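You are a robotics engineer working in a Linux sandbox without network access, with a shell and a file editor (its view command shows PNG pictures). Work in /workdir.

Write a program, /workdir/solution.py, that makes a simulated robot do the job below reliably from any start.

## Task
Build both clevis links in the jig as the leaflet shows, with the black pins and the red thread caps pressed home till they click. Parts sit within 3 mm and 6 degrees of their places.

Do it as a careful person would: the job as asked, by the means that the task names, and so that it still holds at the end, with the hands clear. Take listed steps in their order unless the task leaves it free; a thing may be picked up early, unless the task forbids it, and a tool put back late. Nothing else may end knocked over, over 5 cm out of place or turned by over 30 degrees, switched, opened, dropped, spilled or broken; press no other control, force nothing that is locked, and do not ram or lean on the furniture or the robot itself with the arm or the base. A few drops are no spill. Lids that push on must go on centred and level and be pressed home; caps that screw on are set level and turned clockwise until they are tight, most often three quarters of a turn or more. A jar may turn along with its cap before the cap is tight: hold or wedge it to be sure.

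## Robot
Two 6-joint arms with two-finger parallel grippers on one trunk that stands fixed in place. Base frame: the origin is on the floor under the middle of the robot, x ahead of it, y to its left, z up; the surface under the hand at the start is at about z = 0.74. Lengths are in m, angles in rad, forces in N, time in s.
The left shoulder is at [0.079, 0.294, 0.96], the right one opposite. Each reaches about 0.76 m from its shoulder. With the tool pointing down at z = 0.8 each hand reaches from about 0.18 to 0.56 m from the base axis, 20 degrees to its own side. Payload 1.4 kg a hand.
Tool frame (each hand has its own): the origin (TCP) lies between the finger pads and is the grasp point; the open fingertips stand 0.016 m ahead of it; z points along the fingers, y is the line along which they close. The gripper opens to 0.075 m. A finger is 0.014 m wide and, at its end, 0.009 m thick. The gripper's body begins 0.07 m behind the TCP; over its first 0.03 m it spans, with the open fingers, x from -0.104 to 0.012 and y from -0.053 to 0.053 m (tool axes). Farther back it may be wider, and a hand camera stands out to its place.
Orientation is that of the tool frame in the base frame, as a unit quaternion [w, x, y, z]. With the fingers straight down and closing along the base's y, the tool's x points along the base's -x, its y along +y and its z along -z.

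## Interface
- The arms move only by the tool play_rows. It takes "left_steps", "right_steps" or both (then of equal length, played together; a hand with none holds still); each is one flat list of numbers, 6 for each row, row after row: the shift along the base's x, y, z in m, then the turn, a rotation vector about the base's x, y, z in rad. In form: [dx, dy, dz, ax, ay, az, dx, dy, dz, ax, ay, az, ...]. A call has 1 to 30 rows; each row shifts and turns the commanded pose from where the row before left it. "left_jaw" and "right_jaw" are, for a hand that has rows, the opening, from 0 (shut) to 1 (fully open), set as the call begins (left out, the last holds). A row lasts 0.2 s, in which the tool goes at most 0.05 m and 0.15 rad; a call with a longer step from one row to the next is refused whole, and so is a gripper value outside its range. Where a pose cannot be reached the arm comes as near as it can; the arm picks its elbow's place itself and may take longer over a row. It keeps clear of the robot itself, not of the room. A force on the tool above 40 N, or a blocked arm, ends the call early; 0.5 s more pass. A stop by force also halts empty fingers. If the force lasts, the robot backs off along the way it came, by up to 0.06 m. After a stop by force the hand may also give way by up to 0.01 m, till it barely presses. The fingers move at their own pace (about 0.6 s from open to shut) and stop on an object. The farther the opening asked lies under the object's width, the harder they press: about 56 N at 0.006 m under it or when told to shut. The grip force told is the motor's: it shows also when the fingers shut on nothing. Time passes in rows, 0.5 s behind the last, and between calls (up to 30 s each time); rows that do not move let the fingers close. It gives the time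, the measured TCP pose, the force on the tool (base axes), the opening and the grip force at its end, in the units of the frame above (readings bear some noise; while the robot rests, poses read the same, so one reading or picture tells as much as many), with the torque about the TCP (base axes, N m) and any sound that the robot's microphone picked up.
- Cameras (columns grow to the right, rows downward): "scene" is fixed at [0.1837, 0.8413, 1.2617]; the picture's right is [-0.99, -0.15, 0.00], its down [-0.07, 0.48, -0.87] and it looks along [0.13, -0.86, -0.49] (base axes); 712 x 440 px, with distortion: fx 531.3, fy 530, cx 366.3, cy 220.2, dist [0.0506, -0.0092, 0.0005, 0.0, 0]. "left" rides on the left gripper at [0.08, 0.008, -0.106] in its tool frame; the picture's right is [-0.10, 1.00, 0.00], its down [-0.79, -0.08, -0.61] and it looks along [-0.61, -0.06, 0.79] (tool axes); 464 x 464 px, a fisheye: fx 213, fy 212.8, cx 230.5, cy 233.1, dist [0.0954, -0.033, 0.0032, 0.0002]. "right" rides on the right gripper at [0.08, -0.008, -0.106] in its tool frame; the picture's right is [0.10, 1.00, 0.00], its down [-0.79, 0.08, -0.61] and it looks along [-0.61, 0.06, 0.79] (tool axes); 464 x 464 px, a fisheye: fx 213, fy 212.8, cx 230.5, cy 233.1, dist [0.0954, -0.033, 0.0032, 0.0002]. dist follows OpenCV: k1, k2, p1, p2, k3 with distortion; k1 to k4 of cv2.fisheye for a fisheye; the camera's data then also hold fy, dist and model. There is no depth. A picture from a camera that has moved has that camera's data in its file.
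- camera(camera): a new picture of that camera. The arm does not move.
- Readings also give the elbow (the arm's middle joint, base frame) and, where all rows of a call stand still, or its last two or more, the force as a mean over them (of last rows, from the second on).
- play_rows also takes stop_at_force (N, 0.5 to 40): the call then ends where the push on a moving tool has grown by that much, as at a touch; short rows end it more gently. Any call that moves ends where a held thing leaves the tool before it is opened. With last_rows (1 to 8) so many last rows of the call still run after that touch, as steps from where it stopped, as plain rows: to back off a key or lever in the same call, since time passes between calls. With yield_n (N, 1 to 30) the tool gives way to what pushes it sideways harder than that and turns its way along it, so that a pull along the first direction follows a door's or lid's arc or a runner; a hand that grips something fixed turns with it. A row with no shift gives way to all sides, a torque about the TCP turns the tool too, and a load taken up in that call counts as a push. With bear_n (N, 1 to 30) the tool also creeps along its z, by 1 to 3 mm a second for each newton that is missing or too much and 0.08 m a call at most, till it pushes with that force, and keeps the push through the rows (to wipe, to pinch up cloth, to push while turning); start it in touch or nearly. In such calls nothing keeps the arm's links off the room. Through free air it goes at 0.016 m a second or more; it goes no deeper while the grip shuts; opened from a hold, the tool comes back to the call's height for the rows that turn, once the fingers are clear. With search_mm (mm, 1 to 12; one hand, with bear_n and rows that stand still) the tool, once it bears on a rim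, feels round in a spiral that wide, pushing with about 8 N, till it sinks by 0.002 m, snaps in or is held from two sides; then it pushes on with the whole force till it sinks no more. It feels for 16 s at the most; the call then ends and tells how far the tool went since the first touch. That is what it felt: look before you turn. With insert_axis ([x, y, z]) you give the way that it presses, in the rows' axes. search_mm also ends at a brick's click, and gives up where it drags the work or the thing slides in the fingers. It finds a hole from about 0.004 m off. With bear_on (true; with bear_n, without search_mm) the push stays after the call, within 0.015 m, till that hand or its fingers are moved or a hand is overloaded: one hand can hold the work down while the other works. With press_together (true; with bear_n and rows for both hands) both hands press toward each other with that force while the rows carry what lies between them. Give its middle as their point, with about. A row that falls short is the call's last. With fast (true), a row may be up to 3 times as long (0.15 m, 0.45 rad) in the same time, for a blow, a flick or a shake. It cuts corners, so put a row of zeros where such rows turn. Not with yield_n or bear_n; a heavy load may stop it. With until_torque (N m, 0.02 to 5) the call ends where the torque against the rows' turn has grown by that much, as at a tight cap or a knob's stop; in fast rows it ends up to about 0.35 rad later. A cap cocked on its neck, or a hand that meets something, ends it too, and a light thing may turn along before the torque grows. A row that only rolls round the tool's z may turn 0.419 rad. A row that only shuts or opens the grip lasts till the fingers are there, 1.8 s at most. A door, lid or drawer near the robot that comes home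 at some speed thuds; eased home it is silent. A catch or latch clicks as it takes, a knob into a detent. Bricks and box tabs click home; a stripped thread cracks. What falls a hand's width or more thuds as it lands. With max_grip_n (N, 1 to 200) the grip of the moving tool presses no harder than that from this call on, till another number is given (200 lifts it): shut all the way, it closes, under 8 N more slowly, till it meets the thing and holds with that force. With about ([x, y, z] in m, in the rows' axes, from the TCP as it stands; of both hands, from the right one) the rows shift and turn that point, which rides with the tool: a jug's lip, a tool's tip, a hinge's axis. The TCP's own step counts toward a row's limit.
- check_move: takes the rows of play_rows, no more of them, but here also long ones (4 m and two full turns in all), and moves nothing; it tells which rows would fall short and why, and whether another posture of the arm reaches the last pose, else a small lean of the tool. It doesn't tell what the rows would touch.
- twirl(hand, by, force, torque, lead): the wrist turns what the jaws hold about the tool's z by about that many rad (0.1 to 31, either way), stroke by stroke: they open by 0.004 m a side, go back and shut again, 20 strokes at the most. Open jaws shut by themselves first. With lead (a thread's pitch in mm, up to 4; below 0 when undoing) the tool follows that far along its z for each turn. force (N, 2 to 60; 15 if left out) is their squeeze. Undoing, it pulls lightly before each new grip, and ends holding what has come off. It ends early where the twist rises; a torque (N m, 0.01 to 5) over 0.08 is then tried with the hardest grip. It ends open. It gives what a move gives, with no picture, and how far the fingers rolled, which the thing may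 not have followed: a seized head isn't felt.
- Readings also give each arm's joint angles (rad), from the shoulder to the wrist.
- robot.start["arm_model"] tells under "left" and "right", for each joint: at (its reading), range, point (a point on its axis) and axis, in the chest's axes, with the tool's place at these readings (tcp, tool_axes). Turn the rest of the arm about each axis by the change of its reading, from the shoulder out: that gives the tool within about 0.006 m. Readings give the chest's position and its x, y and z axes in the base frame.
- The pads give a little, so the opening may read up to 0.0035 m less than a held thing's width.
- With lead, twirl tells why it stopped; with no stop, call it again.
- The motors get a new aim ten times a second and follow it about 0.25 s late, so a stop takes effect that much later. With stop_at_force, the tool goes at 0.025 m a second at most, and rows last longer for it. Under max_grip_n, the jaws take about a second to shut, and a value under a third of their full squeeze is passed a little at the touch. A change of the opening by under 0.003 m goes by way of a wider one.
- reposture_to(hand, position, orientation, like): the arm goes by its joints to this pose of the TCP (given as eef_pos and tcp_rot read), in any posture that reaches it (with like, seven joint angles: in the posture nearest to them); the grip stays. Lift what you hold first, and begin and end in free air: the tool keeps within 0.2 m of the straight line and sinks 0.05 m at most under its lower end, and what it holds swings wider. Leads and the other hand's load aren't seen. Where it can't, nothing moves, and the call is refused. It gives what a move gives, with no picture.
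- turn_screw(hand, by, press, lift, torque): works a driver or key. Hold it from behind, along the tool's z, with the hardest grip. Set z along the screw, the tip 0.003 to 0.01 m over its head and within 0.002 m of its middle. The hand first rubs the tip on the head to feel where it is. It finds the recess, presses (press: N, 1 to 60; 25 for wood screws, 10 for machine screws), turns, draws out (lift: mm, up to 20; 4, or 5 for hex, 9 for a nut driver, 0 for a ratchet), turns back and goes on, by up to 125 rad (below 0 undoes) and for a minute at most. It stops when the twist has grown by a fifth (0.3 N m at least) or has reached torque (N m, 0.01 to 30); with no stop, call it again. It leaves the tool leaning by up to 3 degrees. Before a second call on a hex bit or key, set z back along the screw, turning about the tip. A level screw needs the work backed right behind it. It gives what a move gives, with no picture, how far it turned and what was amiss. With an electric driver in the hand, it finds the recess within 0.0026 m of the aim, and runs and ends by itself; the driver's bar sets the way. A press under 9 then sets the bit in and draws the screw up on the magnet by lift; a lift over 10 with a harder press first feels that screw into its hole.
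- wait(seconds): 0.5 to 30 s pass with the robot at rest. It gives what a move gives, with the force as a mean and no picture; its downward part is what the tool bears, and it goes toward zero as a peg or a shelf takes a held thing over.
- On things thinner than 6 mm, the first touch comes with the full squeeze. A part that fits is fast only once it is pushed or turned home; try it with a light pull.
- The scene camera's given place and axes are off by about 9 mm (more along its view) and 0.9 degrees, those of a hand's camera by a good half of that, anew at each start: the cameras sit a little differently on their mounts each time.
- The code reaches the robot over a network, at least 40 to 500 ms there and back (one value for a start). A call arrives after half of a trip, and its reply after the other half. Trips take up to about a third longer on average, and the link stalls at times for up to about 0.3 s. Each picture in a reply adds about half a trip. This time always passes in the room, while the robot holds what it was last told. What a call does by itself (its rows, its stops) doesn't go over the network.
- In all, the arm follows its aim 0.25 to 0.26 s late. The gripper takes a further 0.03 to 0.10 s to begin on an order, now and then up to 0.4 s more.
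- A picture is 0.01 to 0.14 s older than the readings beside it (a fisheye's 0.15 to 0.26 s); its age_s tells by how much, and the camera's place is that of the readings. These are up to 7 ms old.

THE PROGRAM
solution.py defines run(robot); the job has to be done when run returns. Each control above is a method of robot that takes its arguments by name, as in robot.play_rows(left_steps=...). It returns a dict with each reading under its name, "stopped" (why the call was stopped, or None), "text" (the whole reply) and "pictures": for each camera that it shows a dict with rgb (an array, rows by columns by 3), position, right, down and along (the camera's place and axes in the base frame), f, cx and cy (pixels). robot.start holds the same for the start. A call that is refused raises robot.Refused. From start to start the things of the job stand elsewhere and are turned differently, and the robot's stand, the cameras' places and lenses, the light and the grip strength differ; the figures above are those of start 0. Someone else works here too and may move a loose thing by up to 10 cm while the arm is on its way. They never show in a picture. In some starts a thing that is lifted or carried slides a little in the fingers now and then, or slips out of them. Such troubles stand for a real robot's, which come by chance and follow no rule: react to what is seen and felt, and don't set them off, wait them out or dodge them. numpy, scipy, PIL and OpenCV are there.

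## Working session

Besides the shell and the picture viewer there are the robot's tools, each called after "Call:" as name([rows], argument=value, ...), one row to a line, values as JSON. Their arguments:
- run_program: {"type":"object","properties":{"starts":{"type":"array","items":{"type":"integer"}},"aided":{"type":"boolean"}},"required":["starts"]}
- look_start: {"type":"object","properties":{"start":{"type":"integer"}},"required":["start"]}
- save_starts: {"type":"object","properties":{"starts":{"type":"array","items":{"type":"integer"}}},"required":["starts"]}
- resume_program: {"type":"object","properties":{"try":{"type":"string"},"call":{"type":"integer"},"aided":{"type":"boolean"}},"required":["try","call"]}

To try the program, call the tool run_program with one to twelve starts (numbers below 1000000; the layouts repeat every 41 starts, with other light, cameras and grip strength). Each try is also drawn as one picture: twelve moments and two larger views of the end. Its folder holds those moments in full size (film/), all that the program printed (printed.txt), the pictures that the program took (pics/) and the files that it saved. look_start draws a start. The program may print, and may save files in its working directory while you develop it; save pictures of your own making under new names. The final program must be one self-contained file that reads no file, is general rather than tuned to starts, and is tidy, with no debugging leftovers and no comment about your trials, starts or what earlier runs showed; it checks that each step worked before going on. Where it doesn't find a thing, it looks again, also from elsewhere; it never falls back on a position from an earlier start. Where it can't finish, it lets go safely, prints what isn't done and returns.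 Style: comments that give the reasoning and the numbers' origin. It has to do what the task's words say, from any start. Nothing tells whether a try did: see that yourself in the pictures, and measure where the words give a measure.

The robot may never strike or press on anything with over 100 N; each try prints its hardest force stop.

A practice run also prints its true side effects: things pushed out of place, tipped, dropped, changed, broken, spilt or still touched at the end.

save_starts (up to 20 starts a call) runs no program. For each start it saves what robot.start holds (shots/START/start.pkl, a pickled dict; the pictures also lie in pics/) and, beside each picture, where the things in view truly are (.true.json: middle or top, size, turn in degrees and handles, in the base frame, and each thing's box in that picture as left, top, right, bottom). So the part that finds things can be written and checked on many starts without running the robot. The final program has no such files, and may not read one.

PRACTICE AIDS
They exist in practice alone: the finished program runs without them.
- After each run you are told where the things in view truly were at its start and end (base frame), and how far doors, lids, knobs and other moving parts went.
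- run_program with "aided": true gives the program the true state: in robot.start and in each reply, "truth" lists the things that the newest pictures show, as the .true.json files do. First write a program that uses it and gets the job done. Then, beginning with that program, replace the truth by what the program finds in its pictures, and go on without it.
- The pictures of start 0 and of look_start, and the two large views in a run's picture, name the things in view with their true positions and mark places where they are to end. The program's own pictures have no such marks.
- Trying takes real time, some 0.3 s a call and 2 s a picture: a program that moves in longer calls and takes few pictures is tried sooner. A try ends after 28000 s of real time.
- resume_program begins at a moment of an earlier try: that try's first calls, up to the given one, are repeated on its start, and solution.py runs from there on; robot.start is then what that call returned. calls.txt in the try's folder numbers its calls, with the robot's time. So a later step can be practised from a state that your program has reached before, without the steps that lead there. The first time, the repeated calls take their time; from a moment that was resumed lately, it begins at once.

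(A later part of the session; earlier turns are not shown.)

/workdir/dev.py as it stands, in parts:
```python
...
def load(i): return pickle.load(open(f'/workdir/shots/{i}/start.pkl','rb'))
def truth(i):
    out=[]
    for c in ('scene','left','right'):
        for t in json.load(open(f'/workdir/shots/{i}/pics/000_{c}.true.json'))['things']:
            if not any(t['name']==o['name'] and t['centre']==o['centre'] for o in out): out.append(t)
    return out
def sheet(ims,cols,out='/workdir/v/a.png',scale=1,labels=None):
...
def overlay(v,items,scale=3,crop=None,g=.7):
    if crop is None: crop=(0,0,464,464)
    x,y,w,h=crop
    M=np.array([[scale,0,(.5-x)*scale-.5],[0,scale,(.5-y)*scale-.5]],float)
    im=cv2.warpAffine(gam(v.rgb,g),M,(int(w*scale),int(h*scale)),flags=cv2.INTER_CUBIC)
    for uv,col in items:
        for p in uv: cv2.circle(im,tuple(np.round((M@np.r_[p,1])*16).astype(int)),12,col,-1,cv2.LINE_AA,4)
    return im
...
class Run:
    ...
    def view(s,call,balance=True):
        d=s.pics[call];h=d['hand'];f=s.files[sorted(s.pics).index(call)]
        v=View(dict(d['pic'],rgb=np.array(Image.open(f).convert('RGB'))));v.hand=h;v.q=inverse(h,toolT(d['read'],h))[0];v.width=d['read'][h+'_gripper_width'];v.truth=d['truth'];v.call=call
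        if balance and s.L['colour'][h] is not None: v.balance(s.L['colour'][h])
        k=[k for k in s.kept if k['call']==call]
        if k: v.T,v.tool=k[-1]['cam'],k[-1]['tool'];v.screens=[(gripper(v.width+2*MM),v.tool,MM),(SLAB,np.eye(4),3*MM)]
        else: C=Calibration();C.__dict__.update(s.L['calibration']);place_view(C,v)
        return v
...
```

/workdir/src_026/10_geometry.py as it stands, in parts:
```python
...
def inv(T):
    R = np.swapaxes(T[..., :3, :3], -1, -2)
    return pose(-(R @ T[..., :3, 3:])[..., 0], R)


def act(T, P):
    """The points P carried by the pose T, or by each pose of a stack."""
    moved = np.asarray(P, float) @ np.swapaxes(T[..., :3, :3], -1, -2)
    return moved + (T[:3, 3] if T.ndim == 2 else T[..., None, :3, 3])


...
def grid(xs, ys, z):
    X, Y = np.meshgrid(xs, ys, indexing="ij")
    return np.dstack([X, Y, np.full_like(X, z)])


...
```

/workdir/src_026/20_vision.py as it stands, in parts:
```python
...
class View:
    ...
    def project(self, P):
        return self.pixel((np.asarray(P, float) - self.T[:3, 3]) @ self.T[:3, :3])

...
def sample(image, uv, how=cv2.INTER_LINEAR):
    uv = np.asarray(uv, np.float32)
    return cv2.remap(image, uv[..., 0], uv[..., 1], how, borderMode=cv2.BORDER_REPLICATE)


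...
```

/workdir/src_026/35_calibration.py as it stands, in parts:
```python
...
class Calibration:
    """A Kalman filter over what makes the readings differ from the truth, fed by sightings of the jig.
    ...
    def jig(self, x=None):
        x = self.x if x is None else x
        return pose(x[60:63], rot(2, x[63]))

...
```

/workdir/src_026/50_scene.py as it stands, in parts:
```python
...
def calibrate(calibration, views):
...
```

```bash
cd /workdir && cat src/45_arm.py; cat exp/t70.py; cat exp/t62.py; cat exp/rec.py; cat exp/e13.py; cat exp/t40.py
```

```text
# ---------------------------------------------------------------- moving an arm

FULL_OPENING = 0.075
# A joint only moves once its command leads it by about so much (rad): friction over stiffness.
DEAD_BAND = np.array([4, 7, 8, 8, 5, 4]) * 1e-3
STIFFNESS = np.array([80, 80, 80, 10, 10, 10.0])        # N m per rad, from the forces read under a known lead
# Shaking the joints, ever less, leaves them in the middle of that band and halves the miss to 0.6 mm.
# The wrist is shaken against the shoulder and the elbow, so that the fingertips hardly move.
SHAKE = np.outer(np.r_[np.linspace(2.2, 0.7, 8) * np.tile((1, -1), 4), 0], DEAD_BAND * (1, 1, 1, -1, 1, 1))
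NO_LOAD = np.zeros((0, 3))


class Trouble(Exception):
    """A step did not go as it should."""


class Short(Trouble):
    """The robot kept the arm from meeting itself, and so from getting where it was told."""


class Arm:
    """One arm. Poses given to it and told by it are true ones, as far as the calibration knows."""

    def __init__(self, robot, hand, calibration, sounds):
        self.robot, self.hand, self.calibration, self.sounds = robot, hand, calibration, sounds
        self.note(robot.start)
        self.aim = self.read                # the commanded pose, kept in step with the robot's
        self.droop = np.zeros(6)            # how far the joints come to rest from their command
        self.table_colour = self.seen = None

    def note(self, reply):
        w, x, y, z = reply[self.hand + "_tcp_rot"]
        self.read = pose(reply[self.hand + "_eef_pos"], Rotation.from_quat([x, y, z, w]).as_matrix())
        self.q = inverse(self.hand, self.read)[0]
        self.width = reply[self.hand + "_gripper_width"]

    def listen(self, reply):
        self.sounds += re.findall("snap|click|pop", str(reply.get("heard", "")))

    def pose(self):
        return self.calibration.tool(self.hand, self.q)

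    def joints(self, T):
        return self.calibration.joints(self.hand, T)[0]

    def play(self, commands, jaw=None):
        """Send one row for each commanded pose, or more where a step is too long for one."""
        rows, aim, how = [], self.aim, {}
        for T in commands:
            step = step_between(aim, T)
            count = int(max(np.linalg.norm(step[:3]) / 0.049, np.linalg.norm(step[3:]) / 0.148)) + 1
            for left in range(count, 0, -1):
                # The robot keeps four decimals of a row, so the aim is tracked with just those.
                rows.append((step_between(aim, T) / left).round(4))
                aim = stepped(aim, rows[-1])
        if jaw is not None:
            how[self.hand + "_jaw"] = float(np.clip(jaw / FULL_OPENING, 0, 1))
        for i in range(0, len(rows), 30):
            try:
                reply = self.robot.play_rows(**{self.hand + "_steps": np.ravel(rows[i:i + 30]).tolist()}, **how)
            except self.robot.Refused as refusal:
                raise Trouble(f"a move was refused: {refusal}") from refusal
            self.note(reply)
            self.listen(reply)
            if reply["stopped"]:
                self.aim = self.read
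                raise Trouble(f"the {self.hand} arm was stopped: {reply['stopped']}")
            if "out of reach" in reply["text"]:
                # The robot went on from as near as it got. A few millimetres are made up by the moves that follow.
                self.aim = self.command(self.q)
                if i + 30 < len(rows) or np.linalg.norm(self.aim[:3, 3] - aim[:3, 3]) > 0.015:
                    raise Short(f"the {self.hand} arm fell short of a pose")
                return
        self.aim = aim

    def command(self, q):
        return forward(self.hand, np.clip(q + self.droop, JOINT_LOW + 0.005, JOINT_HIGH - 0.005))

    def follow(self, path, jaw=None, learn=0.25, shake=False):
        """Go through these joint readings, leading each joint by its friction. The share `learn` of what
        is missed at the end counts as droop from then on; it has to be 0 if something is touched."""
        path = np.vstack([self.q, path])
        lead, commands = np.zeros(6), []
        for a, b in zip(path, path[1:]):
            lead = np.clip(0.6 * DEAD_BAND * (b - a) / 0.003 + lead, -0.6 * DEAD_BAND, 0.6 * DEAD_BAND)
            commands.append(self.command(b + lead))
        commands += [self.command(path[-1] + by) for by in SHAKE if shake]
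        # A picture is a quarter of a second old; the still row lets the arm come to rest before one.
        self.play(commands + commands[-1:], jaw)
        self.droop += learn * np.clip(path[-1] - self.q, -0.02, 0.02)

    def straight(self, A, B, step):
        """Joint readings along the straight line from pose A to pose B."""
        move = step_between(A, B)
        count = int(max(np.linalg.norm(move[:3]) / step, np.linalg.norm(move[3:]) / 0.14)) + 1
        return list(self.joints(np.array([stepped(A, move * (i + 1) / count) for i in range(count)])))

    def line(self, *poses, step=0.03, **how):
        poses = (self.pose(),) + poses
        self.follow([q for A, B in zip(poses, poses[1:]) for q in self.straight(A, B, step)], **how)

    def settle(self, T, tolerance, clearance=0.005):
        """Come to rest at T within these tolerances (mm); tells whether that worked. With little clearance under
        the fingertips the joints are shaken higher up, and the table may be met up to 3 mm sooner than reckoned."""
        droop = self.droop.copy()
        for slack in (1, 1.4, 2, 3):
            if clearance > 0.012:
                self.line(T, step=0.006, learn=0.5, shake=True)
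            else:
                self.line(raised(T, 5 * MM), step=0.008, learn=0.5 * (slack == 1), shake=True)
                self.line(T, step=0.0025, learn=0.5)
            miss = step_between(self.pose(), T)[:3] / MM
            say("settle", miss, clearance / MM)  #dbg
            miss[2] += np.clip(-miss[2], 0, np.clip(3 - clearance / MM, 0, 2))
            if np.linalg.norm(miss / tolerance) < slack:
                return True
            if slack > 1 and np.linalg.norm(miss) > 6:
                break
        self.droop = droop      # something holds the fingers back, so what they missed was no droop
        return False

    def lead(self, q, force, point):
        """How far the commands have to lead the joints for a point on the tool to push with this force."""
        at = act(forward(self.hand, q + 1e-4 * np.eye(7, 6, -1)), [point])[:, 0]
        return (at[1:] - at[0]) @ force * 1e4 / STIFFNESS

    def press(self, T, force, point, rows=4):
        """Head for T and build up a push there. Leading each joint by its own share keeps the soft wrist
        from bending aside, as it would if the tool were only told to go deeper."""
        start, q = self.q, self.joints(T)
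        with suppress(Short):       # the commands may lie where the arm could not be; it then pushes less
            self.follow(np.linspace(start, q + self.lead(q, force, point), rows + 1)[1:], learn=0)

    def relax(self):
        self.play([self.command(self.q)] * 2)

    def grip(self, opening):
        self.play([self.aim] * 2, opening)

    def rise(self, height):
        with suppress(Short):       # the slab may be in the way; the next route leads round it
            self.line(raised(self.pose(), height), step=0.011)

    def to_robot(self, q):
        return gap_to_robot(self.hand, self.calibration.tool(self.hand, q), q, self.width)

    def climb(self, low, high):
        """The poses between a low one and one aloft: none, or a detour round the slab's edge."""
        def least_gap(corners):
            poses = [low, *corners, high]
            path = [q for A, B in zip(poses, poses[1:]) for q in self.straight(A, B, 0.006)]
            return self.to_robot(np.array(path)).min()

        enough = min(self.to_robot(self.joints(np.array([low, high]))).min(), 0) - MM
        detours = [[]] + [[pose((away, 0, up * away)) @ low, pose((away, 0, 0)) @ high]
                          for away in (0.01, 0.02, 0.04, 0.06) for up in (1, 0)]
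        return next((corners for corners in detours if least_gap(corners) > enough), [])

    def aloft(self, T, height):
        """T raised to a height; drawn toward the shoulder where it would be out of reach, or away from the slab."""
        ways = unit((shoulder(self.hand) - T[:3, 3]) * (1, 1, 0)), (1, 0, 0)
        shifts = np.multiply.outer(np.arange(12) * 0.01, ways).reshape(-1, 3)
        options = pose(shifts) @ raised(T, max(0, height - T[2, 3]))
        q, slack = self.calibration.joints(self.hand, options)
        return options[np.argmax((slack > 0.02) * (1 + (gap_to_robot(self.hand, options, q, self.width) > 0)))]

    def swing(self, A, B, pull):
        """Poses from A to B by way of the joints, so that the wrist never winds up. The tool stays
        as high as on the straight line, and is drawn toward the shoulder by pull halfway."""
        t = np.linspace(0, 1, 61)[:, None]
        poses = self.calibration.tool(self.hand, self.joints(A) * (1 - t) + self.joints(B) * t)
        poses[:, 2, 3] = np.maximum(poses[:, 2, 3], np.linspace(A[2, 3], B[2, 3], len(t)))
        poses[:, :2, 3] += pull * np.sin(np.pi * t) * unit(shoulder(self.hand)[:2] - poses[:, :2, 3])
        return poses

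    def route(self, T, room, opening, load):
        """Joint readings that lead up, and from there to T over everything on the table, as low as 12 mm
        to spare allow: a load that slips falls less far."""
        here, best = self.pose(), (-np.inf, None)
        for height in (0.80, 0.82, 0.84, 0.87, 0.90, 0.94, 0.98):
            for pull in (0, 0.05, -0.04, 0.1):
                poses = self.swing(self.aloft(here, height), self.aloft(T, height), pull)
                q, slack = self.calibration.joints(self.hand, poses)
                gap = min(room.travel_gap(self.hand, poses, q, opening, load).min(), 12 * MM)
                if gap > best[0] + MM and (slack[1:] > -0.1).all():
                    best = gap, poses
            if best[0] > 11 * MM:
                break
        poses = best[1]
        if poses is None:
            raise Trouble(f"the {self.hand} arm finds no way")
        steps = np.array([step_between(P, Q) for P, Q in zip(poses, poses[1:])])
        rows = np.r_[0, np.maximum(np.linalg.norm(steps[:, :3], axis=1) / 0.043,
                                   np.linalg.norm(steps[:, 3:], axis=1) / 0.132).cumsum()]
        marks = np.linspace(0, rows[-1], int(rows[-1]) + 2)[1:]
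        path = list(np.array([np.interp(marks, rows, joint) for joint in self.joints(poses).T]).T)
        ups = [here, *self.climb(here, poses[0]), poses[0]]
        downs = [T, *self.climb(T, poses[-1]), poses[-1]][::-1]
        # The arm cuts corners, so it is given a row to catch up at each.
        up = []
        if not np.allclose(poses[0], here, atol=2 * MM):
            for A, B in zip(ups, ups[1:]):
                up += self.straight(A, B, 0.03) + [self.joints(B)]
        if not np.allclose(poses[-1], T, atol=2 * MM):
            for A, B in zip(downs, downs[1:]):
                path += path[-1:] + self.straight(A, B, 0.025)
        return up, path

    def travel(self, T, room, jaw=None, load=NO_LOAD):
        """Go to T. If the robot turns the arm aside on the way, back away from the robot and try once more."""
        for last in (False, True):
            up, onward = self.route(T, room, max(self.width, jaw or 0), load)
            try:
                if up and self.to_robot(self.q) < 0.02:
                    # Rows are steps, so after a rise that falls short the rest would sweep over the table.
                    self.follow(up)
                    up = []
                return self.follow(up + onward, jaw)
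            except Short:
                if self.to_robot(self.q) < 0.02:
                    self.line(pose((0.03, 0, 0.004)) @ self.pose(), step=0.01)
                if last:
                    raise

    def look(self):
        reply = self.robot.camera(camera=self.hand)
        self.listen(reply)
        self.seen = view = View(reply["pictures"][self.hand])
        view.hand, view.q, view.width = self.hand, self.q, self.width
        if self.table_colour is not None:
            view.balance(self.table_colour)
        place_view(self.calibration, view)
        return view
# every kind x rest x some places: does the planner get it to the seat?
exec(open('/workdir/exp/t62.py').read())
W=world_at(26,135,236);W.loose=[];rng=np.random.default_rng(1)
for kind in sys.argv[1:]:
    seat=(kind,kind,0) if kind in NESTS else (kind,'blue',-1)
    for ri,rest in enumerate(RESTS[kind]):
        if kind=='pin' and ri==2: continue
        for p in ((.45,.1,TABLE),(.3,-.3,TABLE),(.6,.25,TABLE),(.3,.06,.752)):
            part=Part(kind,pose(p,rot(2,rng.uniform(0,6.28)))@rest);W.loose=[part];out=[]
            for k in range(5):
                m=Planner(W,kind).choose([part],[seat],'right')
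                if not m: out.append('NONE');break
                end=m.place.way[-1]@m.turn
                out.append('%s%s c%.1f w%d %s>%s'%(m.hand[0],'R'*m.rough,m.cost,m.width/MM,ypr(part.T@m.G),ypr(end@m.G)))
                if m.place.seat: break
                part.T=end
                if kind=='bush' and abs(end[2,2])<.9:
                    a=unit(end[:3,2]*(1,1,0));part.T=pose(np.r_[end[:2,3],TABLE],rot(2,heading(a)))@RESTS['bush'][2]
            print(kind,ri,p[:2],' | '.join(out),flush=True)
# state of the world at a snapshot of a run
exec(open('/workdir/dev.py').read())
exec('def ypr'+open('/workdir/exp/rec.py').read().split('def ypr')[1].split('REC=')[0])
def world_at(n,st,call):
    R=Run(n,st);W=World.__new__(World);s=[s for s in R.L['snap'] if s['call']<=call][-1]
    W.calibration=Calibration();W.calibration.__dict__.update(R.L['calibration']);W.table=R.L['world']['table'];W.walls=find_walls(W.table);W.hints={k:[] for k in SHAPES};W.misses=[]
    W.calibration.x=s['x'];W.loose=[Part(k,T) for k,T,f in s['loose']];W.seated={k:Part(k[0],T) for k,T in s['seated'].items()};W.rack=R.L['world']['rack'];return W
def margins(W,room,hand,T,opening):
    q,slack=W.calibration.joints(hand,T);opening=opening+np.zeros(len(T));tips,body=fingers(T,opening),act(T,BODY)
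    return np.c_[slack*100,(2.75-q[:,2])*100,gap_to_robot(hand,T,q,opening)/MM,room.gap(room.tight,tips)/MM,room.gap(room.wide,body)/MM]
def near_miss(W,room,kind,way,picking,n=6):
    g=GRIPS[kind];held=(g.turns@g.G[:,None]).reshape(-1,4,4);width=np.repeat(g.width,len(g.turns));T=way[-1]@held
    lean=np.arccos(np.clip(-T[:,2,2],-1,1))/DEG;ok=lean<70;held,width,T,lean=held[ok],width[ok],T[ok],lean[ok];wide=width+spare(kind,way[-1])
    for hand in HANDS:
        poses=[(T,wide),(T,width+.003),((lifted(T),width+.003) if picking else (raised(T,.02),wide))]+([(T@HOVER,wide)] if picking else [(X@held,width) for X in way[:-1]])
        M=np.array([margins(W,room,hand,P,o) for P,o in poses]);m=M.min(0);sc=((m-(3,3,3,.3,2))*(1,1,1,4,1)).min(1)
        print(hand,'slack elbow robot tight wide')
        last=None;k=0
        for j in np.argsort(-sc):
            s=ypr(T[j])
            if s!=last: print('  ',s,'w%.0f'%(width[j]/MM),'lean %.0f'%lean[j],m[j].round(1),M[:,j].argmin(0),(inv(held[j])[:3,3]/MM).round(1));k+=1
            last=s
            if k>=n: break
def reading(R,call,hand):
    t=[t for c,_,k,t in R.L['texts'] if c<=call][-1];g=lambda key:np.array(eval([l for l in t.split('\n') if l.startswith(hand+key)][0].split(': ')[1]))
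    return inverse(hand,pose(g('_eef_pos'),q2R(g('_tcp_rot'))))[0],float(g('_gripper_width')),g('_force')
def nearest(n,st,call,hand):
    R=Run(n,st);W=world_at(n,st,call);q,w,F=reading(R,call,hand);T=W.calibration.tool(hand,q);print(n,st,call,ypr(T),T[:3,3]/MM,w,F)
    tb=grid(T[0,3]+np.arange(-.15,.15,.002),T[1,3]+np.arange(-.15,.15,.002),TABLE).reshape(-1,3)
    for name,P in [('table',tb)]+[([k for k,s in dict(SHAPES,jig=JIG,rack=RACK).items() if s is sh][0],act(X,skin(sh))) for sh,X in W.things() if np.linalg.norm(X[:3,3]-T[:3,3])<.25]:
        P=act(inv(T),P)/MM;y=np.abs(P[:,1])-w/MM/2;thick=np.interp(-P[:,2],(-16,15,44),(4,9,22))
        ok=(y>-1)&(y<thick+1)&(P[:,2]<5)&(P[:,0]<6)&(P[:,2]>-70)
        if ok.any():
            Q=P[ok];d=(-5-(16-Q[:,2])*1.38-Q[:,0])/1.7;j=d.argmin()
            if d[j]<8: print('    finger',name,'gap to hull',d[j].round(1),Q[j],y[ok][j].round(1))
        d=np.linalg.norm(P-np.clip(P,(-104,-53,-100),(12,53,-68)),axis=1);j=d.argmin()
        if d[j]<15: print('    body',name,d[j].round(1),P[j])
        d=np.linalg.norm(P[:,None]-fingers(np.eye(4),w)/MM,axis=2).min(1);j=d.argmin()
        if d[j]<4: print('    tip',name,d[j].round(1),P[j])
import pickle,time,traceback
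np.set_printoptions(precision=2,suppress=True,linewidth=200)
def fmt(x): return np.r_[x[:3]*1000,np.degrees(x[3:])]
def ypr(T):
    R=T[:3,:3];y=R[:,1];yaw=np.arctan2(-y[0],y[1]);M=rot(2,-yaw)@R;roll=np.arctan2(M[2,1],M[1,1]);M=rot(0,-roll)@M
    return '%d/%d/%d'%tuple(np.round(np.degrees([yaw,roll,np.arctan2(M[0,2],-M[2,2])])))
REC=[None];LOG=[];KEPT=[]
def say(*a):
    r=REC[0];line='%4d %4.0f '%(r.calls,r.last.get('time',0))+' '.join(('%.2f'%x if isinstance(x,float) else ' '.join(str(x).split())) for x in a)
    with open('log.txt','a') as f: f.write(line+'\n')
    if a[0] in('MOVE','NO MOVE') and JOB:
        W=JOB[0].station.world;SNAP.append(dict(call=r.calls,x=W.calibration.x.copy(),loose=[(p.kind,p.T.copy(),p.failures) for p in W.loose],seated={k:p.T.copy() for k,p in W.seated.items()}))
    if a[0] in('TROUBLE','TROUBLE again','STUCK','NO MOVE'): BAD.append(a[0]+' '+str(a[1])[:50])
    if a[0] in('MOVE','NO MOVE','search') and (len(BAD)>LIMIT[0] or r.last.get('time',0)>LIMIT[1]): raise Abort()
class Abort(Exception): pass
JOB=[];SNAP=[];BAD=[];LIMIT=[99,1e9]
def keep(view,shape,T,tag,screens=()):
    name=[k for k,s in dict(SHAPES,jig=JIG,rack=RACK).items() if s is shape][0]
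    KEPT.append(dict(call=REC[0].pics[-1]['call'],tag=tag,name=name,T=T,cam=view.T,tool=view.tool,uv=Outline(view,shape,T,[*view.screens,*screens]).uv.astype(np.float32)))
class Rec:
    def __init__(s,r): s.r=r;s.start=r.start;s.pics=[];s.tag='';s.last=r.start;s.calls=0;s.Refused=r.Refused;s.texts=[];REC[0]=s;s.keys=set(r.start)
    def play_rows(s,**k):
        s.calls+=1;s.last=r=s.r.play_rows(**k);s.texts.append((s.calls,s.tag,k,r['text']))
        extra=[l for l in r['text'].split('\n') if not l.startswith(('time','left_','right_','chest','left joints','right joints','stops so far'))]
        if extra: say('   TEXT',extra)
        return r
    def check_move(s,**k): s.calls+=1;return s.r.check_move(**k)
    def camera(s,camera):
        s.calls+=1;r=s.r.camera(camera=camera);p=dict(r['pictures'][camera]);p.pop('rgb')
        s.pics.append(dict(call=s.calls,pic=p,hand=camera,tag=s.tag,truth=r.get('truth'),read={k:v for k,v in s.last.items() if k not in('pictures','truth','text')}));return r
def dump(job=None):
    r=REC[0];pickle.dump(dict(pics=r.pics,texts=r.texts,kept=KEPT,truth=r.start.get('truth'),snap=SNAP,world=job and job.station.world and {k:job.station.world.__dict__[k] for k in('rack','table')},calibration=job and job.station.calibration.__dict__,colour=job and {h:a.table_colour for h,a in job.station.arms.items()}),open('log.pkl','wb'))
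def run(robot):
    robot=Rec(robot);job=Job(robot);t0=time.time();JOB.append(job);LIMIT[:]=7,2100
    try: job.build()
    except Abort: print('ABORT')
    except Exception as e: say(traceback.format_exc()[-1200:]);print(repr(e)[:200])
    try: job.leave();job.station.view_of(job.station.calibration.jig()[:3,3],0);job.station.park()
    except Exception as e: print(repr(e)[:100])
    say('UNDONE',job.undone())
    dump(job);print('undone',len(job.undone()),'bad',len(BAD),'wall %.0f'%(time.time()-t0))
# rebuild the world from a run's survey pictures and compare with the truth; saves worlds for the planner
exec(open('/workdir/dev.py').read())
np.set_printoptions(precision=0)
for st in sys.argv[2:]:
    R=Run(int(sys.argv[1]),int(st));first=R.L['snap'][0]['call'];V=[R.view(c) for c in sorted(R.pics) if c<=first]
    C=Calibration();ok=calibrate(C,V);W=World(C,V);W.notice(V)
    print(st,ok,len(W.loose),[(p.kind,p.T[:3,3]*1000,int(np.arccos(p.T[2,2])/DEG)) for p in W.loose if p.kind=='pin' and p.T[2,2]<.9])
    for p in W.loose: p.seen_in=None;p.shape=None
    pickle.dump(W,open(f'/workdir/exp/world_{st}.pkl','wb'))
```

```bash
cd /workdir && cat src/20_vision.py; cat dev.py
```

```text
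# ---------------------------------------------------------------- pictures

class View:
    """A picture with its lens and its place T (columns: right, down, along)."""

    def __init__(self, picture):
        self.rgb = np.asarray(picture["rgb"], np.float32)
        u, _, vt = np.linalg.svd(np.array([picture[k] for k in ("right", "down", "along")], float).T)
        self.T = pose(picture["position"], u @ vt)
        self.f = np.array([picture["f"], picture["fy"]], float)
        # The lens data count from the picture's corner, OpenCV from the first pixel's middle.
        self.c = np.array([picture["cx"], picture["cy"]], float) - 0.5
        self.k = np.array(picture["dist"], float)
        self.last_channel, self.screens = (None,), []

    def balance(self, table):
        """Scale the colours so that the table is a grey of 180, also where its red runs into the limit of 255."""
        rgb, clipped = self.rgb * (180 / table).astype(np.float32), np.clip(self.rgb / 10 - 24.2, 0, 1)
        self.rgb = rgb + clipped * (1 - clipped[..., 2:]) * (rgb.max(-1, keepdims=True) - rgb)
        self.last_channel = (None,)

    def bent(self, angle):
        s, k = angle * angle, self.k
        return 1 + s * (k[0] + s * (k[1] + s * (k[2] + s * k[3])))

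    def pixel(self, P):
        """Pixels of points given in the camera's own frame."""
        r = np.hypot(P[..., 0], P[..., 1]) + 1e-12
        angle = np.minimum(np.arctan2(r, P[..., 2]), 1.6)
        return P[..., :2] * (angle * self.bent(angle) / r)[..., None] * self.f + self.c

    def project(self, P):
        return self.pixel((np.asarray(P, float) - self.T[:3, 3]) @ self.T[:3, :3])

    def ray(self, uv):
        n = (np.asarray(uv, float) - self.c) / self.f
        r = angle = np.hypot(n[..., 0], n[..., 1]) + 1e-12
        for _ in range(8):
            angle = r / self.bent(angle)
        own = np.concatenate([n * (np.sin(angle) / r)[..., None], np.cos(angle)[..., None]], -1)
        return own @ self.T[:3, :3].T

    def on_level(self, uv, z):
        d = self.ray(uv)
        return self.T[:3, 3] + d * ((z - self.T[2, 3]) / np.minimum(d[..., 2], -1e-3))[..., None]

    def inside(self, uv, border=6):
        """The fisheye shows a disc of about 250 px radius, cut by the frame."""
        size = np.array(self.rgb.shape[1::-1])
        return ((np.linalg.norm(uv - self.c, axis=-1) < 250 - border)
                & (uv > border).all(-1) & (uv < size - 1 - border).all(-1))

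    def channel(self, weights):
        """A weighted sum of the colours, and its smoothed slopes."""
        if weights != self.last_channel[0]:
            image = self.rgb @ np.array(weights, np.float32)
            soft = cv2.GaussianBlur(image, (0, 0), 0.9)
            self.last_channel = weights, image, np.dstack(np.gradient(soft)[::-1])
        return self.last_channel[1:]


def sample(image, uv, how=cv2.INTER_LINEAR):
    uv = np.asarray(uv, np.float32)
    return cv2.remap(image, uv[..., 0], uv[..., 1], how, borderMode=cv2.BORDER_REPLICATE)


GREY = (0.33, 0.34, 0.33)


# ---------------------------------------------------------------- solid models

def box(xs, ys, zs):
    return np.array([(x, y, z) for x in xs for y in ys for z in zs], float)


def lathe(profile, axis=2, at=(0, 0, 0), n=24):
    """Corner points of a round body; profile lists (radius, place along the axis)."""
    a = (np.arange(n) + 0.5) * 2 * np.pi / n
    grow = 2 / (1 + np.cos(np.pi / n))      # the polygon's mean radius is then the round one
    rings = [np.c_[r * grow * np.cos(a), r * grow * np.sin(a), np.full(n, h)] for r, h in profile]
    return np.roll(np.concatenate(rings), axis - 2, axis=1) + at


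class Shape:
    """Convex pieces (given in mm) and points on those of their edges that a camera can see.

    An edge's tone says how the shape's colour channel changes on crossing it into
    the piece: +1 rises, -1 falls, 0 either way."""

    def __init__(self, channel=GREY):
        self.channel = channel
        self.planes, self.corners, self.marks = [], [], np.zeros((0, 16))

    def piece(self, points, outline=None, top=None, gap=1.5):
        """outline: tone of the piece's silhouette; top: tone of its top face's rim."""
        points = np.asarray(points, float) * MM
        hull = ConvexHull(points)
        self.planes.append(np.unique(hull.equations.round(7), axis=0))
        self.corners.append(points[hull.vertices])
        for face, (corners, neighbours) in enumerate(zip(hull.simplices, hull.neighbors)):
            for k, other in enumerate(neighbours):
                n1, n2 = hull.equations[face, :3], hull.equations[other, :3]
                rim = top is not None and max(n1[2], n2[2]) > 0.99 and n1 @ n2 < 0.85
                if other > face and n1 @ n2 < 0.9999 and (rim or outline is not None):
                    a, b = points[np.delete(corners, k)]
                    if np.cross(n1, n2) @ (b - a) < 0:
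                        a, b = b, a
                    tones = top if outline is None else outline, top if rim else np.nan
                    self.line(a, b, n1, n2, tones, gap, len(self.planes) - 1)
        return self

    def line(self, a, b, n1, n2, tones, gap, owner):
        length = np.linalg.norm(b - a)
        count = max(1, round(length / (gap * MM)))
        rest = np.r_[(b - a) / length, n1, n2, tones, length / count, owner]
        rows = [np.r_[a + (i + 0.5) / count * (b - a), rest] for i in range(count)]
        self.marks = np.vstack([self.marks] + rows)

    def wire(self, points, facing, tone, gap=1.5):
        """An edge that is seen whenever the direction `facing` looks at the camera."""
        points = np.asarray(points, float) * MM
            self.line(a, b, facing, np.zeros(3), (tone, np.nan), gap, -1)
        return self

    def ring(self, at, radius, tone, axis=2, side=1, n=20):
        points = lathe([(radius, 0)], axis, at, n)[::side]
        return self.wire(np.vstack([points, points[:1]]), np.eye(3)[axis] * side, tone)

    def joined(self):
        """Drop the edges that lie on another piece, where pieces merge into one face."""
        for i, planes in enumerate(self.planes):
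            within = (self.marks[:, :3] @ planes[:, :3].T + planes[:, 3]).max(1) < 0.02 * MM
            self.marks = self.marks[~within | np.isin(self.marks[:, 15], (i, -1))]
        return self

    def hides(self, eye, P, grow=0.0, owner=None):
        """Which of the points P lie in or behind a piece, seen from eye."""
        hidden = np.zeros(len(P), bool)
        for i, planes in enumerate(self.planes):
            start = planes[:, :3] @ eye + planes[:, 3] - grow
            rate = (P - eye) @ planes[:, :3].T
            t = -start / np.where(np.abs(rate) < 1e-12, 1e-12, rate)
            hit = np.where(rate < 0, t, 0).max(1) < np.minimum(np.where(rate < 0, 1, t).min(1), 1)
            hidden |= hit if owner is None else hit & (owner != i)
        return hidden

    def edges(self, eye):
        """Points, directions (the piece on their left), tones and lengths of the edges seen from eye."""
        m = self.marks
        front1, front2 = (((eye - m[:, :3]) * m[:, k:k + 3]).sum(1) > 0 for k in (6, 9))
        rim = front1 & front2 & ~np.isnan(m[:, 13])
        way = np.where(np.where(rim, m[:, 8] > m[:, 11], front1), 1, -1)
        tone = np.where(rim, m[:, 13], m[:, 12])
        seen = np.flatnonzero((front1 != front2) | rim)
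        near = m[seen, :3] + unit(eye - m[seen, :3]) * 0.3 * MM
        seen = seen[~self.hides(eye, near, 0.0, m[seen, 15])]
        return m[seen, :3], m[seen, 3:6] * way[seen, None], tone[seen], m[seen, 14]


# ---------------------------------------------------------------- fitting a model to a picture

class Outline:
    """The visible edges of a shape at pose T in one picture, and how they move with the pose."""

    def __init__(self, view, shape, T, screens=()):
        own = inv(view.T) @ T
        P, D, tone, length = shape.edges(inv(own)[:3, 3])
        uv = view.pixel(act(own, P))
        along = (view.pixel(act(own, P + D * 1e-4)) - uv) * 1e4
        length = length * np.linalg.norm(along, axis=1)
        keep = view.inside(uv) & (length > 0.2)
        for screen, at, grow in screens:
            keep[keep] = ~screen.hides((inv(at) @ view.T)[:3, 3], act(inv(at) @ T, P[keep]), grow)
        self.P, self.uv, self.tone = P[keep], uv[keep], tone[keep]
        self.length = np.minimum(length[keep], 4.0)
        self.normal = unit(along[keep])[:, ::-1] * (1, -1)
        self.image, self.slope = view.channel(shape.channel)
        moves = [np.tile(e, (len(self.P), 1)) for e in np.eye(3)] + [np.cross(e, self.P) for e in np.eye(3)]
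        self.flow = np.stack([(view.pixel(act(own, self.P + 1e-5 * m)) - self.uv) * 1e5 for m in moves], -1)

    def support(self, shifts):
        """For each trial shift of the pose, the share of the outline that lies on a like edge."""
        pick = slice(None, None, max(1, len(self.P) // 160))
        flow, weight = self.flow[pick], self.length[pick]
        uv = self.uv[pick] + (shifts @ flow.reshape(-1, 6).T).reshape(len(shifts), -1, 2)
        slope = sample(self.slope, uv)
        size = np.hypot(slope[..., 0], slope[..., 1])
        cosine = (slope * self.normal[pick].astype(np.float32)).sum(-1) / (size + 1e-3)
        cosine = np.where(self.tone[pick] == 0, np.abs(cosine), np.maximum(cosine * self.tone[pick], 0))
        return (cosine ** 4 * size / (size + 4)) @ weight / weight.sum()

    def offsets(self, reach):
        """How far along its normal each point has to go to the nearest strong edge, and that edge's slope."""
        d = np.arange(-reach - 1.5, reach + 1.6, 0.5)
        line = self.uv[:, None] + d[:, None] * self.normal[:, None]
        side = self.normal[:, None, ::-1] * (0.7, -0.7)
        p = sum(sample(self.image, line + s * side, cv2.INTER_CUBIC) for s in (-1, 0, 1)) / 3
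        g = (p[:, 3:-1] - p[:, 1:-3]) / 2 + (p[:, 4:] - p[:, :-4]) / 4
        like = np.where(self.tone[:, None] == 0, np.abs(g), g * self.tone[:, None])
        a, mid, b = like[:, :-2], like[:, 1:-1], like[:, 2:]
        height = np.where((mid >= a) & (mid > b), np.maximum(mid, 0), 0)
        where = d[3:-3] + np.clip(0.25 * (a - b) / np.minimum(a + b - 2 * mid, -1e-6), -0.5, 0.5)
        best = (np.sqrt(height) * np.exp(-0.5 * (where / (0.6 * reach)) ** 2)).argmax(1)
        rows = np.arange(len(best))
        return where[rows, best], height[rows, best] * np.sign(g[rows, best + 1])


class Fit:
    """A pose with its covariance; match is the share of the visible outline that was found."""

    def __init__(self, T, cov, match=0.0, length=0.0, support=0.0):
        self.T, self.cov, self.match, self.length, self.support = T, cov, match, length, support


def root(cov):
    values, vectors = np.linalg.eigh(cov)
    return vectors * np.sqrt(np.maximum(values, 0))


def search(view, shape, T, cov, screens=(), trials=1500):
    """The pose within the covariance whose outline lies best on the picture's edges."""
    outline = Outline(view, shape, T, screens)
    if len(outline.P) < 8:
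        return T
    B, rng = root(cov), np.random.default_rng(0)
    x = np.vstack([np.zeros(6), rng.normal(size=(trials, 6)) * 1.3])
    # Later rounds scatter round the best trials, by about a pixel along each of the pose's ways.
    _, pixels, ways = np.linalg.svd((outline.flow @ B).reshape(-1, 6) / np.sqrt(len(outline.P)),
                                    full_matrices=False)
    for width in (1.5, 0.8, 0.4, None):
        score = outline.support(x @ B.T) - 0.004 * (x * x).sum(1)
        best = x[np.argsort(-score)[:12]]
        if width:
            noise = rng.normal(size=(12 * 25, 6)) * np.minimum(width / (pixels + 1e-9), 0.5 * width)
            x = np.vstack([best, np.repeat(best, 25, 0) + noise @ ways])
    return T @ twist(B @ best[0])


def fit(view, shape, T, cov, screens=(), trials=1500):
    """Refine the expected pose T (with covariance cov) of a shape by the edges in one picture.

    screens lists (shape, pose, margin) of what may stand in the way, besides the robot itself."""
    screens, B = [*view.screens, *screens], root(cov)
    at = search(view, shape, T, cov, screens, trials)
    x = np.r_[np.linalg.lstsq(B, untwist(inv(T) @ at), rcond=1e-6)[0], 0, 0]
    for reach in (3.0, 2.0, 2.0):
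        outline = Outline(view, shape, T @ twist(B @ x[:6]), screens)
        if outline.length.sum() < 15:
            return Fit(T, cov)
        offset, height = outline.offsets(reach)
        # Two more unknowns keep the shape's size from being taken for its distance: blur moves all edges
        # toward their dark or bright side by some 0.2 px, and the model's size is good to about 0.25 mm.
        flow = np.einsum("ni,nij->nj", outline.normal, outline.flow)
        growth = (flow[:, :3] * outline.P).sum(1) / np.linalg.norm(shape.marks[:, :3], axis=1).max()
        J = np.c_[flow @ B, 0.2 * np.sign(height), 0.25 * MM * growth]
        offset = offset + J[:, :6] @ x[:6]
        # Edge points are good to about 0.3 px, and their errors hang together over some 8 px.
        trust = outline.length / 8 / 0.3 ** 2 * height ** 2 / (height ** 2 + 25)
        for _ in range(4):
            weight = trust / (1 + ((offset - J @ x) / (0.25 * reach)) ** 2)
            H = np.eye(8) + J.T @ (J * weight[:, None])
            x = np.linalg.solve(H, J.T @ (weight * offset))
    found = (np.abs(offset - J @ x) < 0.8) & (np.abs(height) > 2.5)
    return Fit(T @ twist(B @ x[:6]), B @ np.linalg.inv(H)[:6, :6] @ B.T,
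               outline.length @ found / outline.length.sum(), outline.length.sum(),
               outline.support(np.zeros((1, 6)))[0])


def silhouette(view, shape, T):
    """A mask of the pixels that a shape covers."""
    mask = np.zeros(view.rgb.shape[:2], np.uint8)
    for corners in shape.corners:
        # The lens bends long edges, so points between the corners are drawn too.
        points = ((corners[:, None] + corners) / 2).reshape(-1, 3) if len(corners) < 20 else corners
        hull = cv2.convexHull(np.round(view.project(act(T, points)) * 8).astype(np.int32))
        cv2.fillConvexPoly(mask, hull, 1, shift=3)
    return mask
import json,pickle,glob,sys,os,time
for _f in sorted(glob.glob('/workdir/src/[1-8]*.py')): exec(compile(open(_f).read(),_f,'exec'))
np.set_printoptions(precision=2,suppress=True,linewidth=170)
def load(i): return pickle.load(open(f'/workdir/shots/{i}/start.pkl','rb'))
def truth(i):
    out=[]
    for c in ('scene','left','right'):
        for t in json.load(open(f'/workdir/shots/{i}/pics/000_{c}.true.json'))['things']:
            if not any(t['name']==o['name'] and t['centre']==o['centre'] for o in out): out.append(t)
    return out
def sheet(ims,cols,out='/workdir/v/a.png',scale=1,labels=None):
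    ims=[np.clip(i,0,255).astype(np.uint8) for i in ims]
    ims=[np.dstack([i]*3) if i.ndim==2 else i for i in ims]
    ims=[cv2.resize(i,None,fx=scale,fy=scale,interpolation=cv2.INTER_CUBIC if scale>1 else cv2.INTER_AREA) if scale!=1 else i.copy() for i in ims]
    H=max(i.shape[0] for i in ims);W=max(i.shape[1] for i in ims)
    ims=[cv2.copyMakeBorder(i,0,H-i.shape[0],0,W-i.shape[1],cv2.BORDER_CONSTANT) for i in ims]
    if labels is not None:
        for i,l in zip(ims,labels): cv2.putText(i,str(l),(3,14),0,.45,(0,0,0),3);cv2.putText(i,str(l),(3,14),0,.45,(255,255,0),1)
    while len(ims)%cols: ims.append(np.zeros_like(ims[0]))
    cv2.imwrite(out,np.vstack([np.hstack(ims[i:i+cols]) for i in range(0,len(ims),cols)])[:,:,::-1])
def rundir(n): return glob.glob(f'/workdir/runs/{n:03d}_*')[0]
def runlog(n): return pickle.load(open(rundir(n)+'/log.pkl','rb'))
def gam(im,g=.7): return (255*(np.clip(im,0,255)/255.)**g).astype(np.uint8)
def overlay(v,items,scale=3,crop=None,g=.7):
    if crop is None: crop=(0,0,464,464)
    x,y,w,h=crop
    M=np.array([[scale,0,(.5-x)*scale-.5],[0,scale,(.5-y)*scale-.5]],float)
    im=cv2.warpAffine(gam(v.rgb,g),M,(int(w*scale),int(h*scale)),flags=cv2.INTER_CUBIC)
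    for uv,col in items:
        for p in uv: cv2.circle(im,tuple(np.round((M@np.r_[p,1])*16).astype(int)),12,col,-1,cv2.LINE_AA,4)
    return im
def show(v,shape,T,size=300,screens=(),pad=1.4,col=(255,0,255),extra=()):
    uv=Outline(v,shape,T,screens).uv
    if len(uv)==0: uv=v.project(T[:3,3])[None]
    c=(uv.min(0)+uv.max(0))/2;w=max(np.ptp(uv,axis=0).max()*pad,30)
    return overlay(v,[(uv,col)]+list(extra),size/w,(c[0]-w/2,c[1]-w/2,w,w))
def q2R(q): return Rotation.from_quat([q[1],q[2],q[3],q[0]]).as_matrix()
def toolT(d,h): return pose(d[h+'_eef_pos'],q2R(d[h+'_tcp_rot']))
def fmt(x): return np.r_[x[:3]*1000,np.degrees(x[3:])]
def pics(n,start):
    L=pickle.load(open(glob.glob(f'/workdir/runs/{n:03d}_start{start}')[0]+'/log.pkl','rb'));V=[]
    for d in L['pics']:
        v=View(d['pic']);v.hand=h=d['hand'];v.tag=d['tag'];v.q=inverse(h,toolT(d['read'],h))[0];v.width=d['read'][h+'_gripper_width'];v.truth=d['truth'];V.append(v)
    return V,L['truth']
KN=dict(steel='fork',bronze='bush',black='pin',red='cap',blue='blue',green='green')
def kindof(t): return KN.get(t['name'].split()[0])
def truepose(t):
    y=t['yaw']*DEG;n=t['name'].split()[0];c=np.array(t['centre'])
    if n=='steel': return pose(c,rot(2,y))@pose((-.0225,0,0))
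    if n=='red': return pose(c,rot(2,y)@rot(0,np.pi/2))
    return pose(c,rot(2,y))
def data(name='data12'):
    D=pickle.load(open(f'/workdir/exp/{name}.pkl','rb'))
    for st,(V,tr,C) in D.items():
        W=[]
        for v in V:
            w=View.__new__(View);w.__dict__.update(v.__dict__);w.rgb=v.rgb.astype(np.float32);w.last_channel=(None,);place_view(C,w);W.append(w)
        yield st,W,tr,C
def mosaic(V,W,step=3):
    P=grid(MAP_CORNER[0]+np.arange(0,760,step)*MM,MAP_CORNER[1]+np.arange(0,1280,step)*MM,TABLE);M0=[plain_sight(v) for v in V]
    im=np.dstack([top_view(V,[v.rgb[...,c].copy() for v in V],M0,P) for c in range(3)]);R=W.room()
    im[cv2.Canny((W.walls[::step,::step]>0).astype(np.uint8)*255,50,100)>0]=(255,0,0);im[cv2.Canny((R.near[::step,::step]>.741).astype(np.uint8)*255,50,100)>0]=(255,0,255);return im[::-1,::-1]
def say(*a): pass
def keep(*a): pass
from PIL import Image
class Run:
    def __init__(s,n,st):
        s.dir=f'/workdir/runs/{n:03d}_start{st}';s.L=pickle.load(open(s.dir+'/log.pkl','rb'));s.pics={p['call']:p for p in s.L['pics']};s.kept=s.L['kept']
        s.files=sorted((f for f in glob.glob(s.dir+'/pics/*.png') if not os.path.basename(f).startswith('000_')),key=lambda f:int(os.path.basename(f).split('_')[0]))
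    def view(s,call,balance=True):
        d=s.pics[call];h=d['hand'];f=s.files[sorted(s.pics).index(call)]
        v=View(dict(d['pic'],rgb=np.array(Image.open(f).convert('RGB'))));v.hand=h;v.q=inverse(h,toolT(d['read'],h))[0];v.width=d['read'][h+'_gripper_width'];v.truth=d['truth'];v.call=call
        if balance and s.L['colour'][h] is not None: v.balance(s.L['colour'][h])
        k=[k for k in s.kept if k['call']==call]
        if k: v.T,v.tool=k[-1]['cam'],k[-1]['tool'];v.screens=[(gripper(v.width+2*MM),v.tool,MM),(SLAB,np.eye(4),3*MM)]
        else: C=Calibration();C.__dict__.update(s.L['calibration']);place_view(C,v)
        return v
    def shift(s): return int(os.path.basename(s.files[0]).split('_')[0])-min(s.pics)
    def pic(s,call,size=400,w=120,marks=True,c=None):
        v=s.view(call);col=dict(held=(255,0,255),jig=(0,255,255),base=(255,255,0),seated=(0,255,0),hover=(255,0,255))
        K=[k for k in s.kept if k['call']==call];main=[k for k in K if k['tag'] in('held','seated','hover') and len(k['uv'])]
        if c is None: c=v.project(main[-1]['T'][:3,3]) if main else v.project(act(v.tool,(0,0,.02)))
        im=overlay(v,[(k['uv'],col.get(k['tag'],(255,128,0))) for k in K if marks],size/w,(c[0]-w/2,c[1]-w/2,w,w))
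        cv2.putText(im,str(call),(3,14),0,.45,(0,0,0),3);cv2.putText(im,str(call),(3,14),0,.45,(255,255,0),1);return im
def scatter(x,y,xr,yr,cols=None,size=240,step=5):
    im=np.full((size,size,3),255,np.uint8);f=lambda a,b:(int((a+xr)/2/xr*(size-1)),int((yr-b)/2/yr*(size-1)))
    for g in np.arange(-100*step,100*step,step): c=(120,)*3 if g==0 else (220,)*3;cv2.line(im,f(g,-yr),f(g,yr),c);cv2.line(im,f(-xr,g),f(xr,g),c)
    for i,(a,b) in enumerate(zip(x,y)): cv2.circle(im,f(np.clip(a,-xr,xr),np.clip(b,-yr,yr)),2,(0,0,255) if cols is None else cols[i],-1)
    return cv2.copyMakeBorder(im,1,1,1,1,cv2.BORDER_CONSTANT)
```

```bash
cd /workdir && export OMP_NUM_THREADS=1 && ls runs | tail -30 && cat > exp/t71.py <<'E'
exec(open('/workdir/dev.py').read())
R=Run(26,125);first=R.L['snap'][0]['call'];V=[R.view(c) for c in sorted(R.pics) if c<=first]
C=Calibration();ok=calibrate(C,V)
p=np.array([.386,.039,.765])
ims=[]
for v in sorted(V,key=lambda v:np.linalg.norm(v.T[:3,3]-p))[:8]:
    c=v.project(p);ims.append(overlay(v,[],3,(c[0]-45,c[1]-45,90,90)))
sheet(ims,4)
print([ (t['name'],t['centre'],t.get('size')) for t in R.L['truth'] if 'pin' in t['name']])
print(act(inv(C.jig()),p))
E
python3 exp/t71.py
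python3 - <<'E'
exec(open('/workdir/dev.py').read())
for i in range(41):
    T=truth(i)
    pins=[t for t in T if 'pin' in t['name']]
    print(i,[ (np.round(np.array(t['centre'])*1000).astype(int).tolist()) for t in pins])
E
```

```text
022_start66
022_start79
023_start2
023_start8
024_start2
024_start8
025_start100
025_start107
025_start120
025_start47
025_start58
025_start62
025_start67
025_start73
025_start76
025_start82
025_start92
025_start96
026_start124
026_start125
026_start126
026_start131
026_start132
026_start134
026_start135
026_start136
026_start139
026_start143
026_start150
026_start157
[('black lock pin', [0.421, -0.012, 0.761], [0.018, 0.018, 0.043]), ('black lock pin', [0.346, -0.276, 0.761], [0.018, 0.018, 0.043]), ('black lock pin', [0.386, 0.039, 0.761], [0.018, 0.018, 0.043])]
[ 0.04 -0.06  0.01]
0 [[317, -229, 761], [473, 57, 761], [591, -53, 748]]
1 [[563, -37, 761], [482, 136, 761], [609, -112, 761]]
2 [[421, -12, 761], [346, -276, 761], [386, 39, 761]]
3 [[555, -65, 761], [757, -221, 761], [427, -300, 761]]
4 [[664, 248, 761], [613, 128, 761], [629, -20, 761]]
5 [[747, -290, 761], [473, -35, 761], [558, -354, 761]]
6 [[655, -153, 761], [423, -107, 761], [384, -91, 761]]
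7 [[321, -370, 761], [301, -186, 761], [563, 2, 761]]
8 [[544, -252, 761], [498, 51, 761], [370, -310, 761]]
9 [[521, -10, 761], [491, -265, 761], [412, -258, 761]]
10 [[556, 281, 761], [560, 14, 761], [630, -120, 761]]
11 [[324, 78, 761], [368, -12, 761], [365, 30, 761]]
12 [[257, -283, 761], [509, -347, 750], [242, -405, 761]]
13 [[427, -187, 761], [368, -175, 761], [328, -168, 761]]
14 [[321, -223, 761], [248, -129, 761], [427, -73, 761]]
15 [[454, -414, 761], [349, -204, 761], [593, 43, 761]]
16 [[440, 7, 761], [504, -237, 754], [454, -60, 761]]
17 [[446, -117, 761], [350, -127, 761], [335, -351, 761]]
18 [[520, 84, 761], [644, -153, 761], [301, -46, 761]]
19 [[493, -166, 761], [634, 50, 761], [671, -35, 761]]
20 [[552, 123, 761], [400, -176, 761], [648, -35, 754]]
21 [[634, -65, 761], [548, 179, 761], [403, 33, 761]]
22 [[520, -307, 761], [538, 97, 761], [356, -315, 761]]
23 [[609, 3, 761], [439, -281, 761], [613, -169, 761]]
24 [[416, -168, 761], [486, 0, 761], [328, -220, 761]]
25 [[367, -367, 761], [518, -169, 761], [221, -103, 761]]
26 [[473, -124, 761], [428, -63, 761], [467, -176, 761]]
27 [[508, 219, 761], [395, -24, 761], [216, -209, 761]]
28 [[324, -32, 761], [333, -72, 761], [534, 171, 761]]
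29 [[261, -89, 761], [513, 268, 761], [542, -274, 761]]
30 [[592, -265, 761], [256, 3, 761], [417, -20, 761]]
31 [[403, -190, 761], [461, -175, 761], [508, -380, 761]]
32 [[447, 81, 761], [544, -217, 761], [337, -386, 761]]
33 [[383, -143, 761], [673, -221, 761], [433, -223, 761]]
34 [[465, 37, 761], [532, -13, 761], [589, -173, 761]]
35 [[256, -242, 761], [566, -147, 761], [444, 29, 761]]
36 [[489, -44, 761], [274, -265, 761], [562, -45, 761]]
37 [[455, -118, 761], [380, -234, 761], [622, -146, 761]]
38 [[536, -131, 761], [240, -231, 761], [187, -329, 761]]
39 [[544, -75, 761], [324, -384, 761], [508, 41, 761]]
40 [[451, -145, 761], [552, -373, 761], [323, -144, 761]]
```

View /workdir/v/a.png

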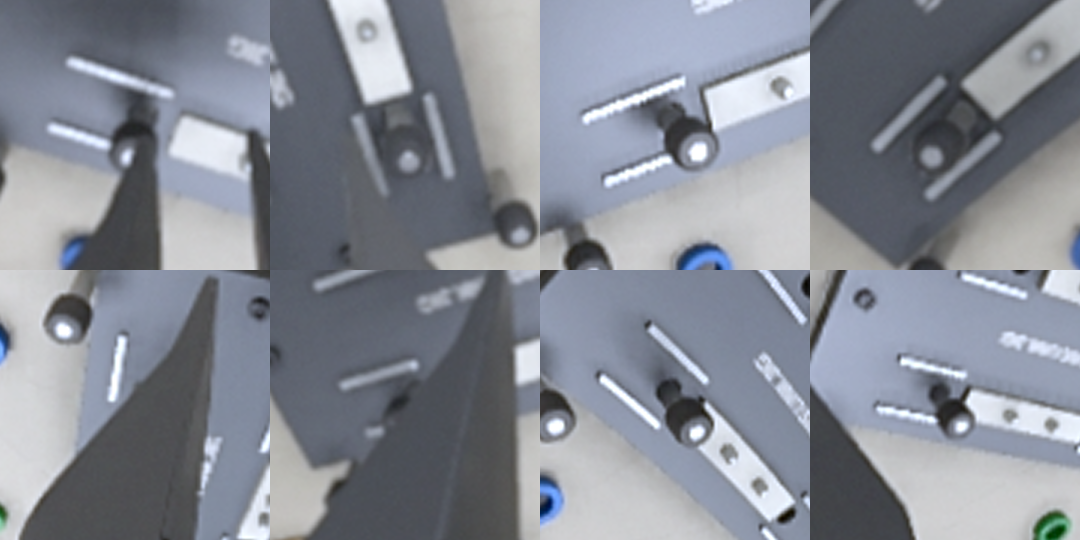

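```bash
cd /workdir && export OMP_NUM_THREADS=1 && cat > exp/t72.py <<'E'
exec(open('/workdir/dev.py').read())
ims=[]
for i in range(41):
    s=load(i);p=s['pictures']['scene'];rgb=np.array(p['rgb'])
    Rm=np.array([p['right'],p['down'],p['along']]);c=np.array(p['position'])
    P=grid(np.arange(.14,.52,.002),np.arange(-.3,.3,.002),.752)
    X=(P-c)@Rm.T;n=X[...,:2]/X[...,2:];r2=(n*n).sum(-1,keepdims=True);d=p['dist']
    uv=n*(1+d[0]*r2+d[1]*r2*r2)*(p['f'],p['fy'])+(p['cx'],p['cy'])
    ims.append(sample(rgb,uv)[::-1,::-1])
sheet(ims,6,labels=range(41))
E
python3 exp/t72.py
```

```text
(no output)
```

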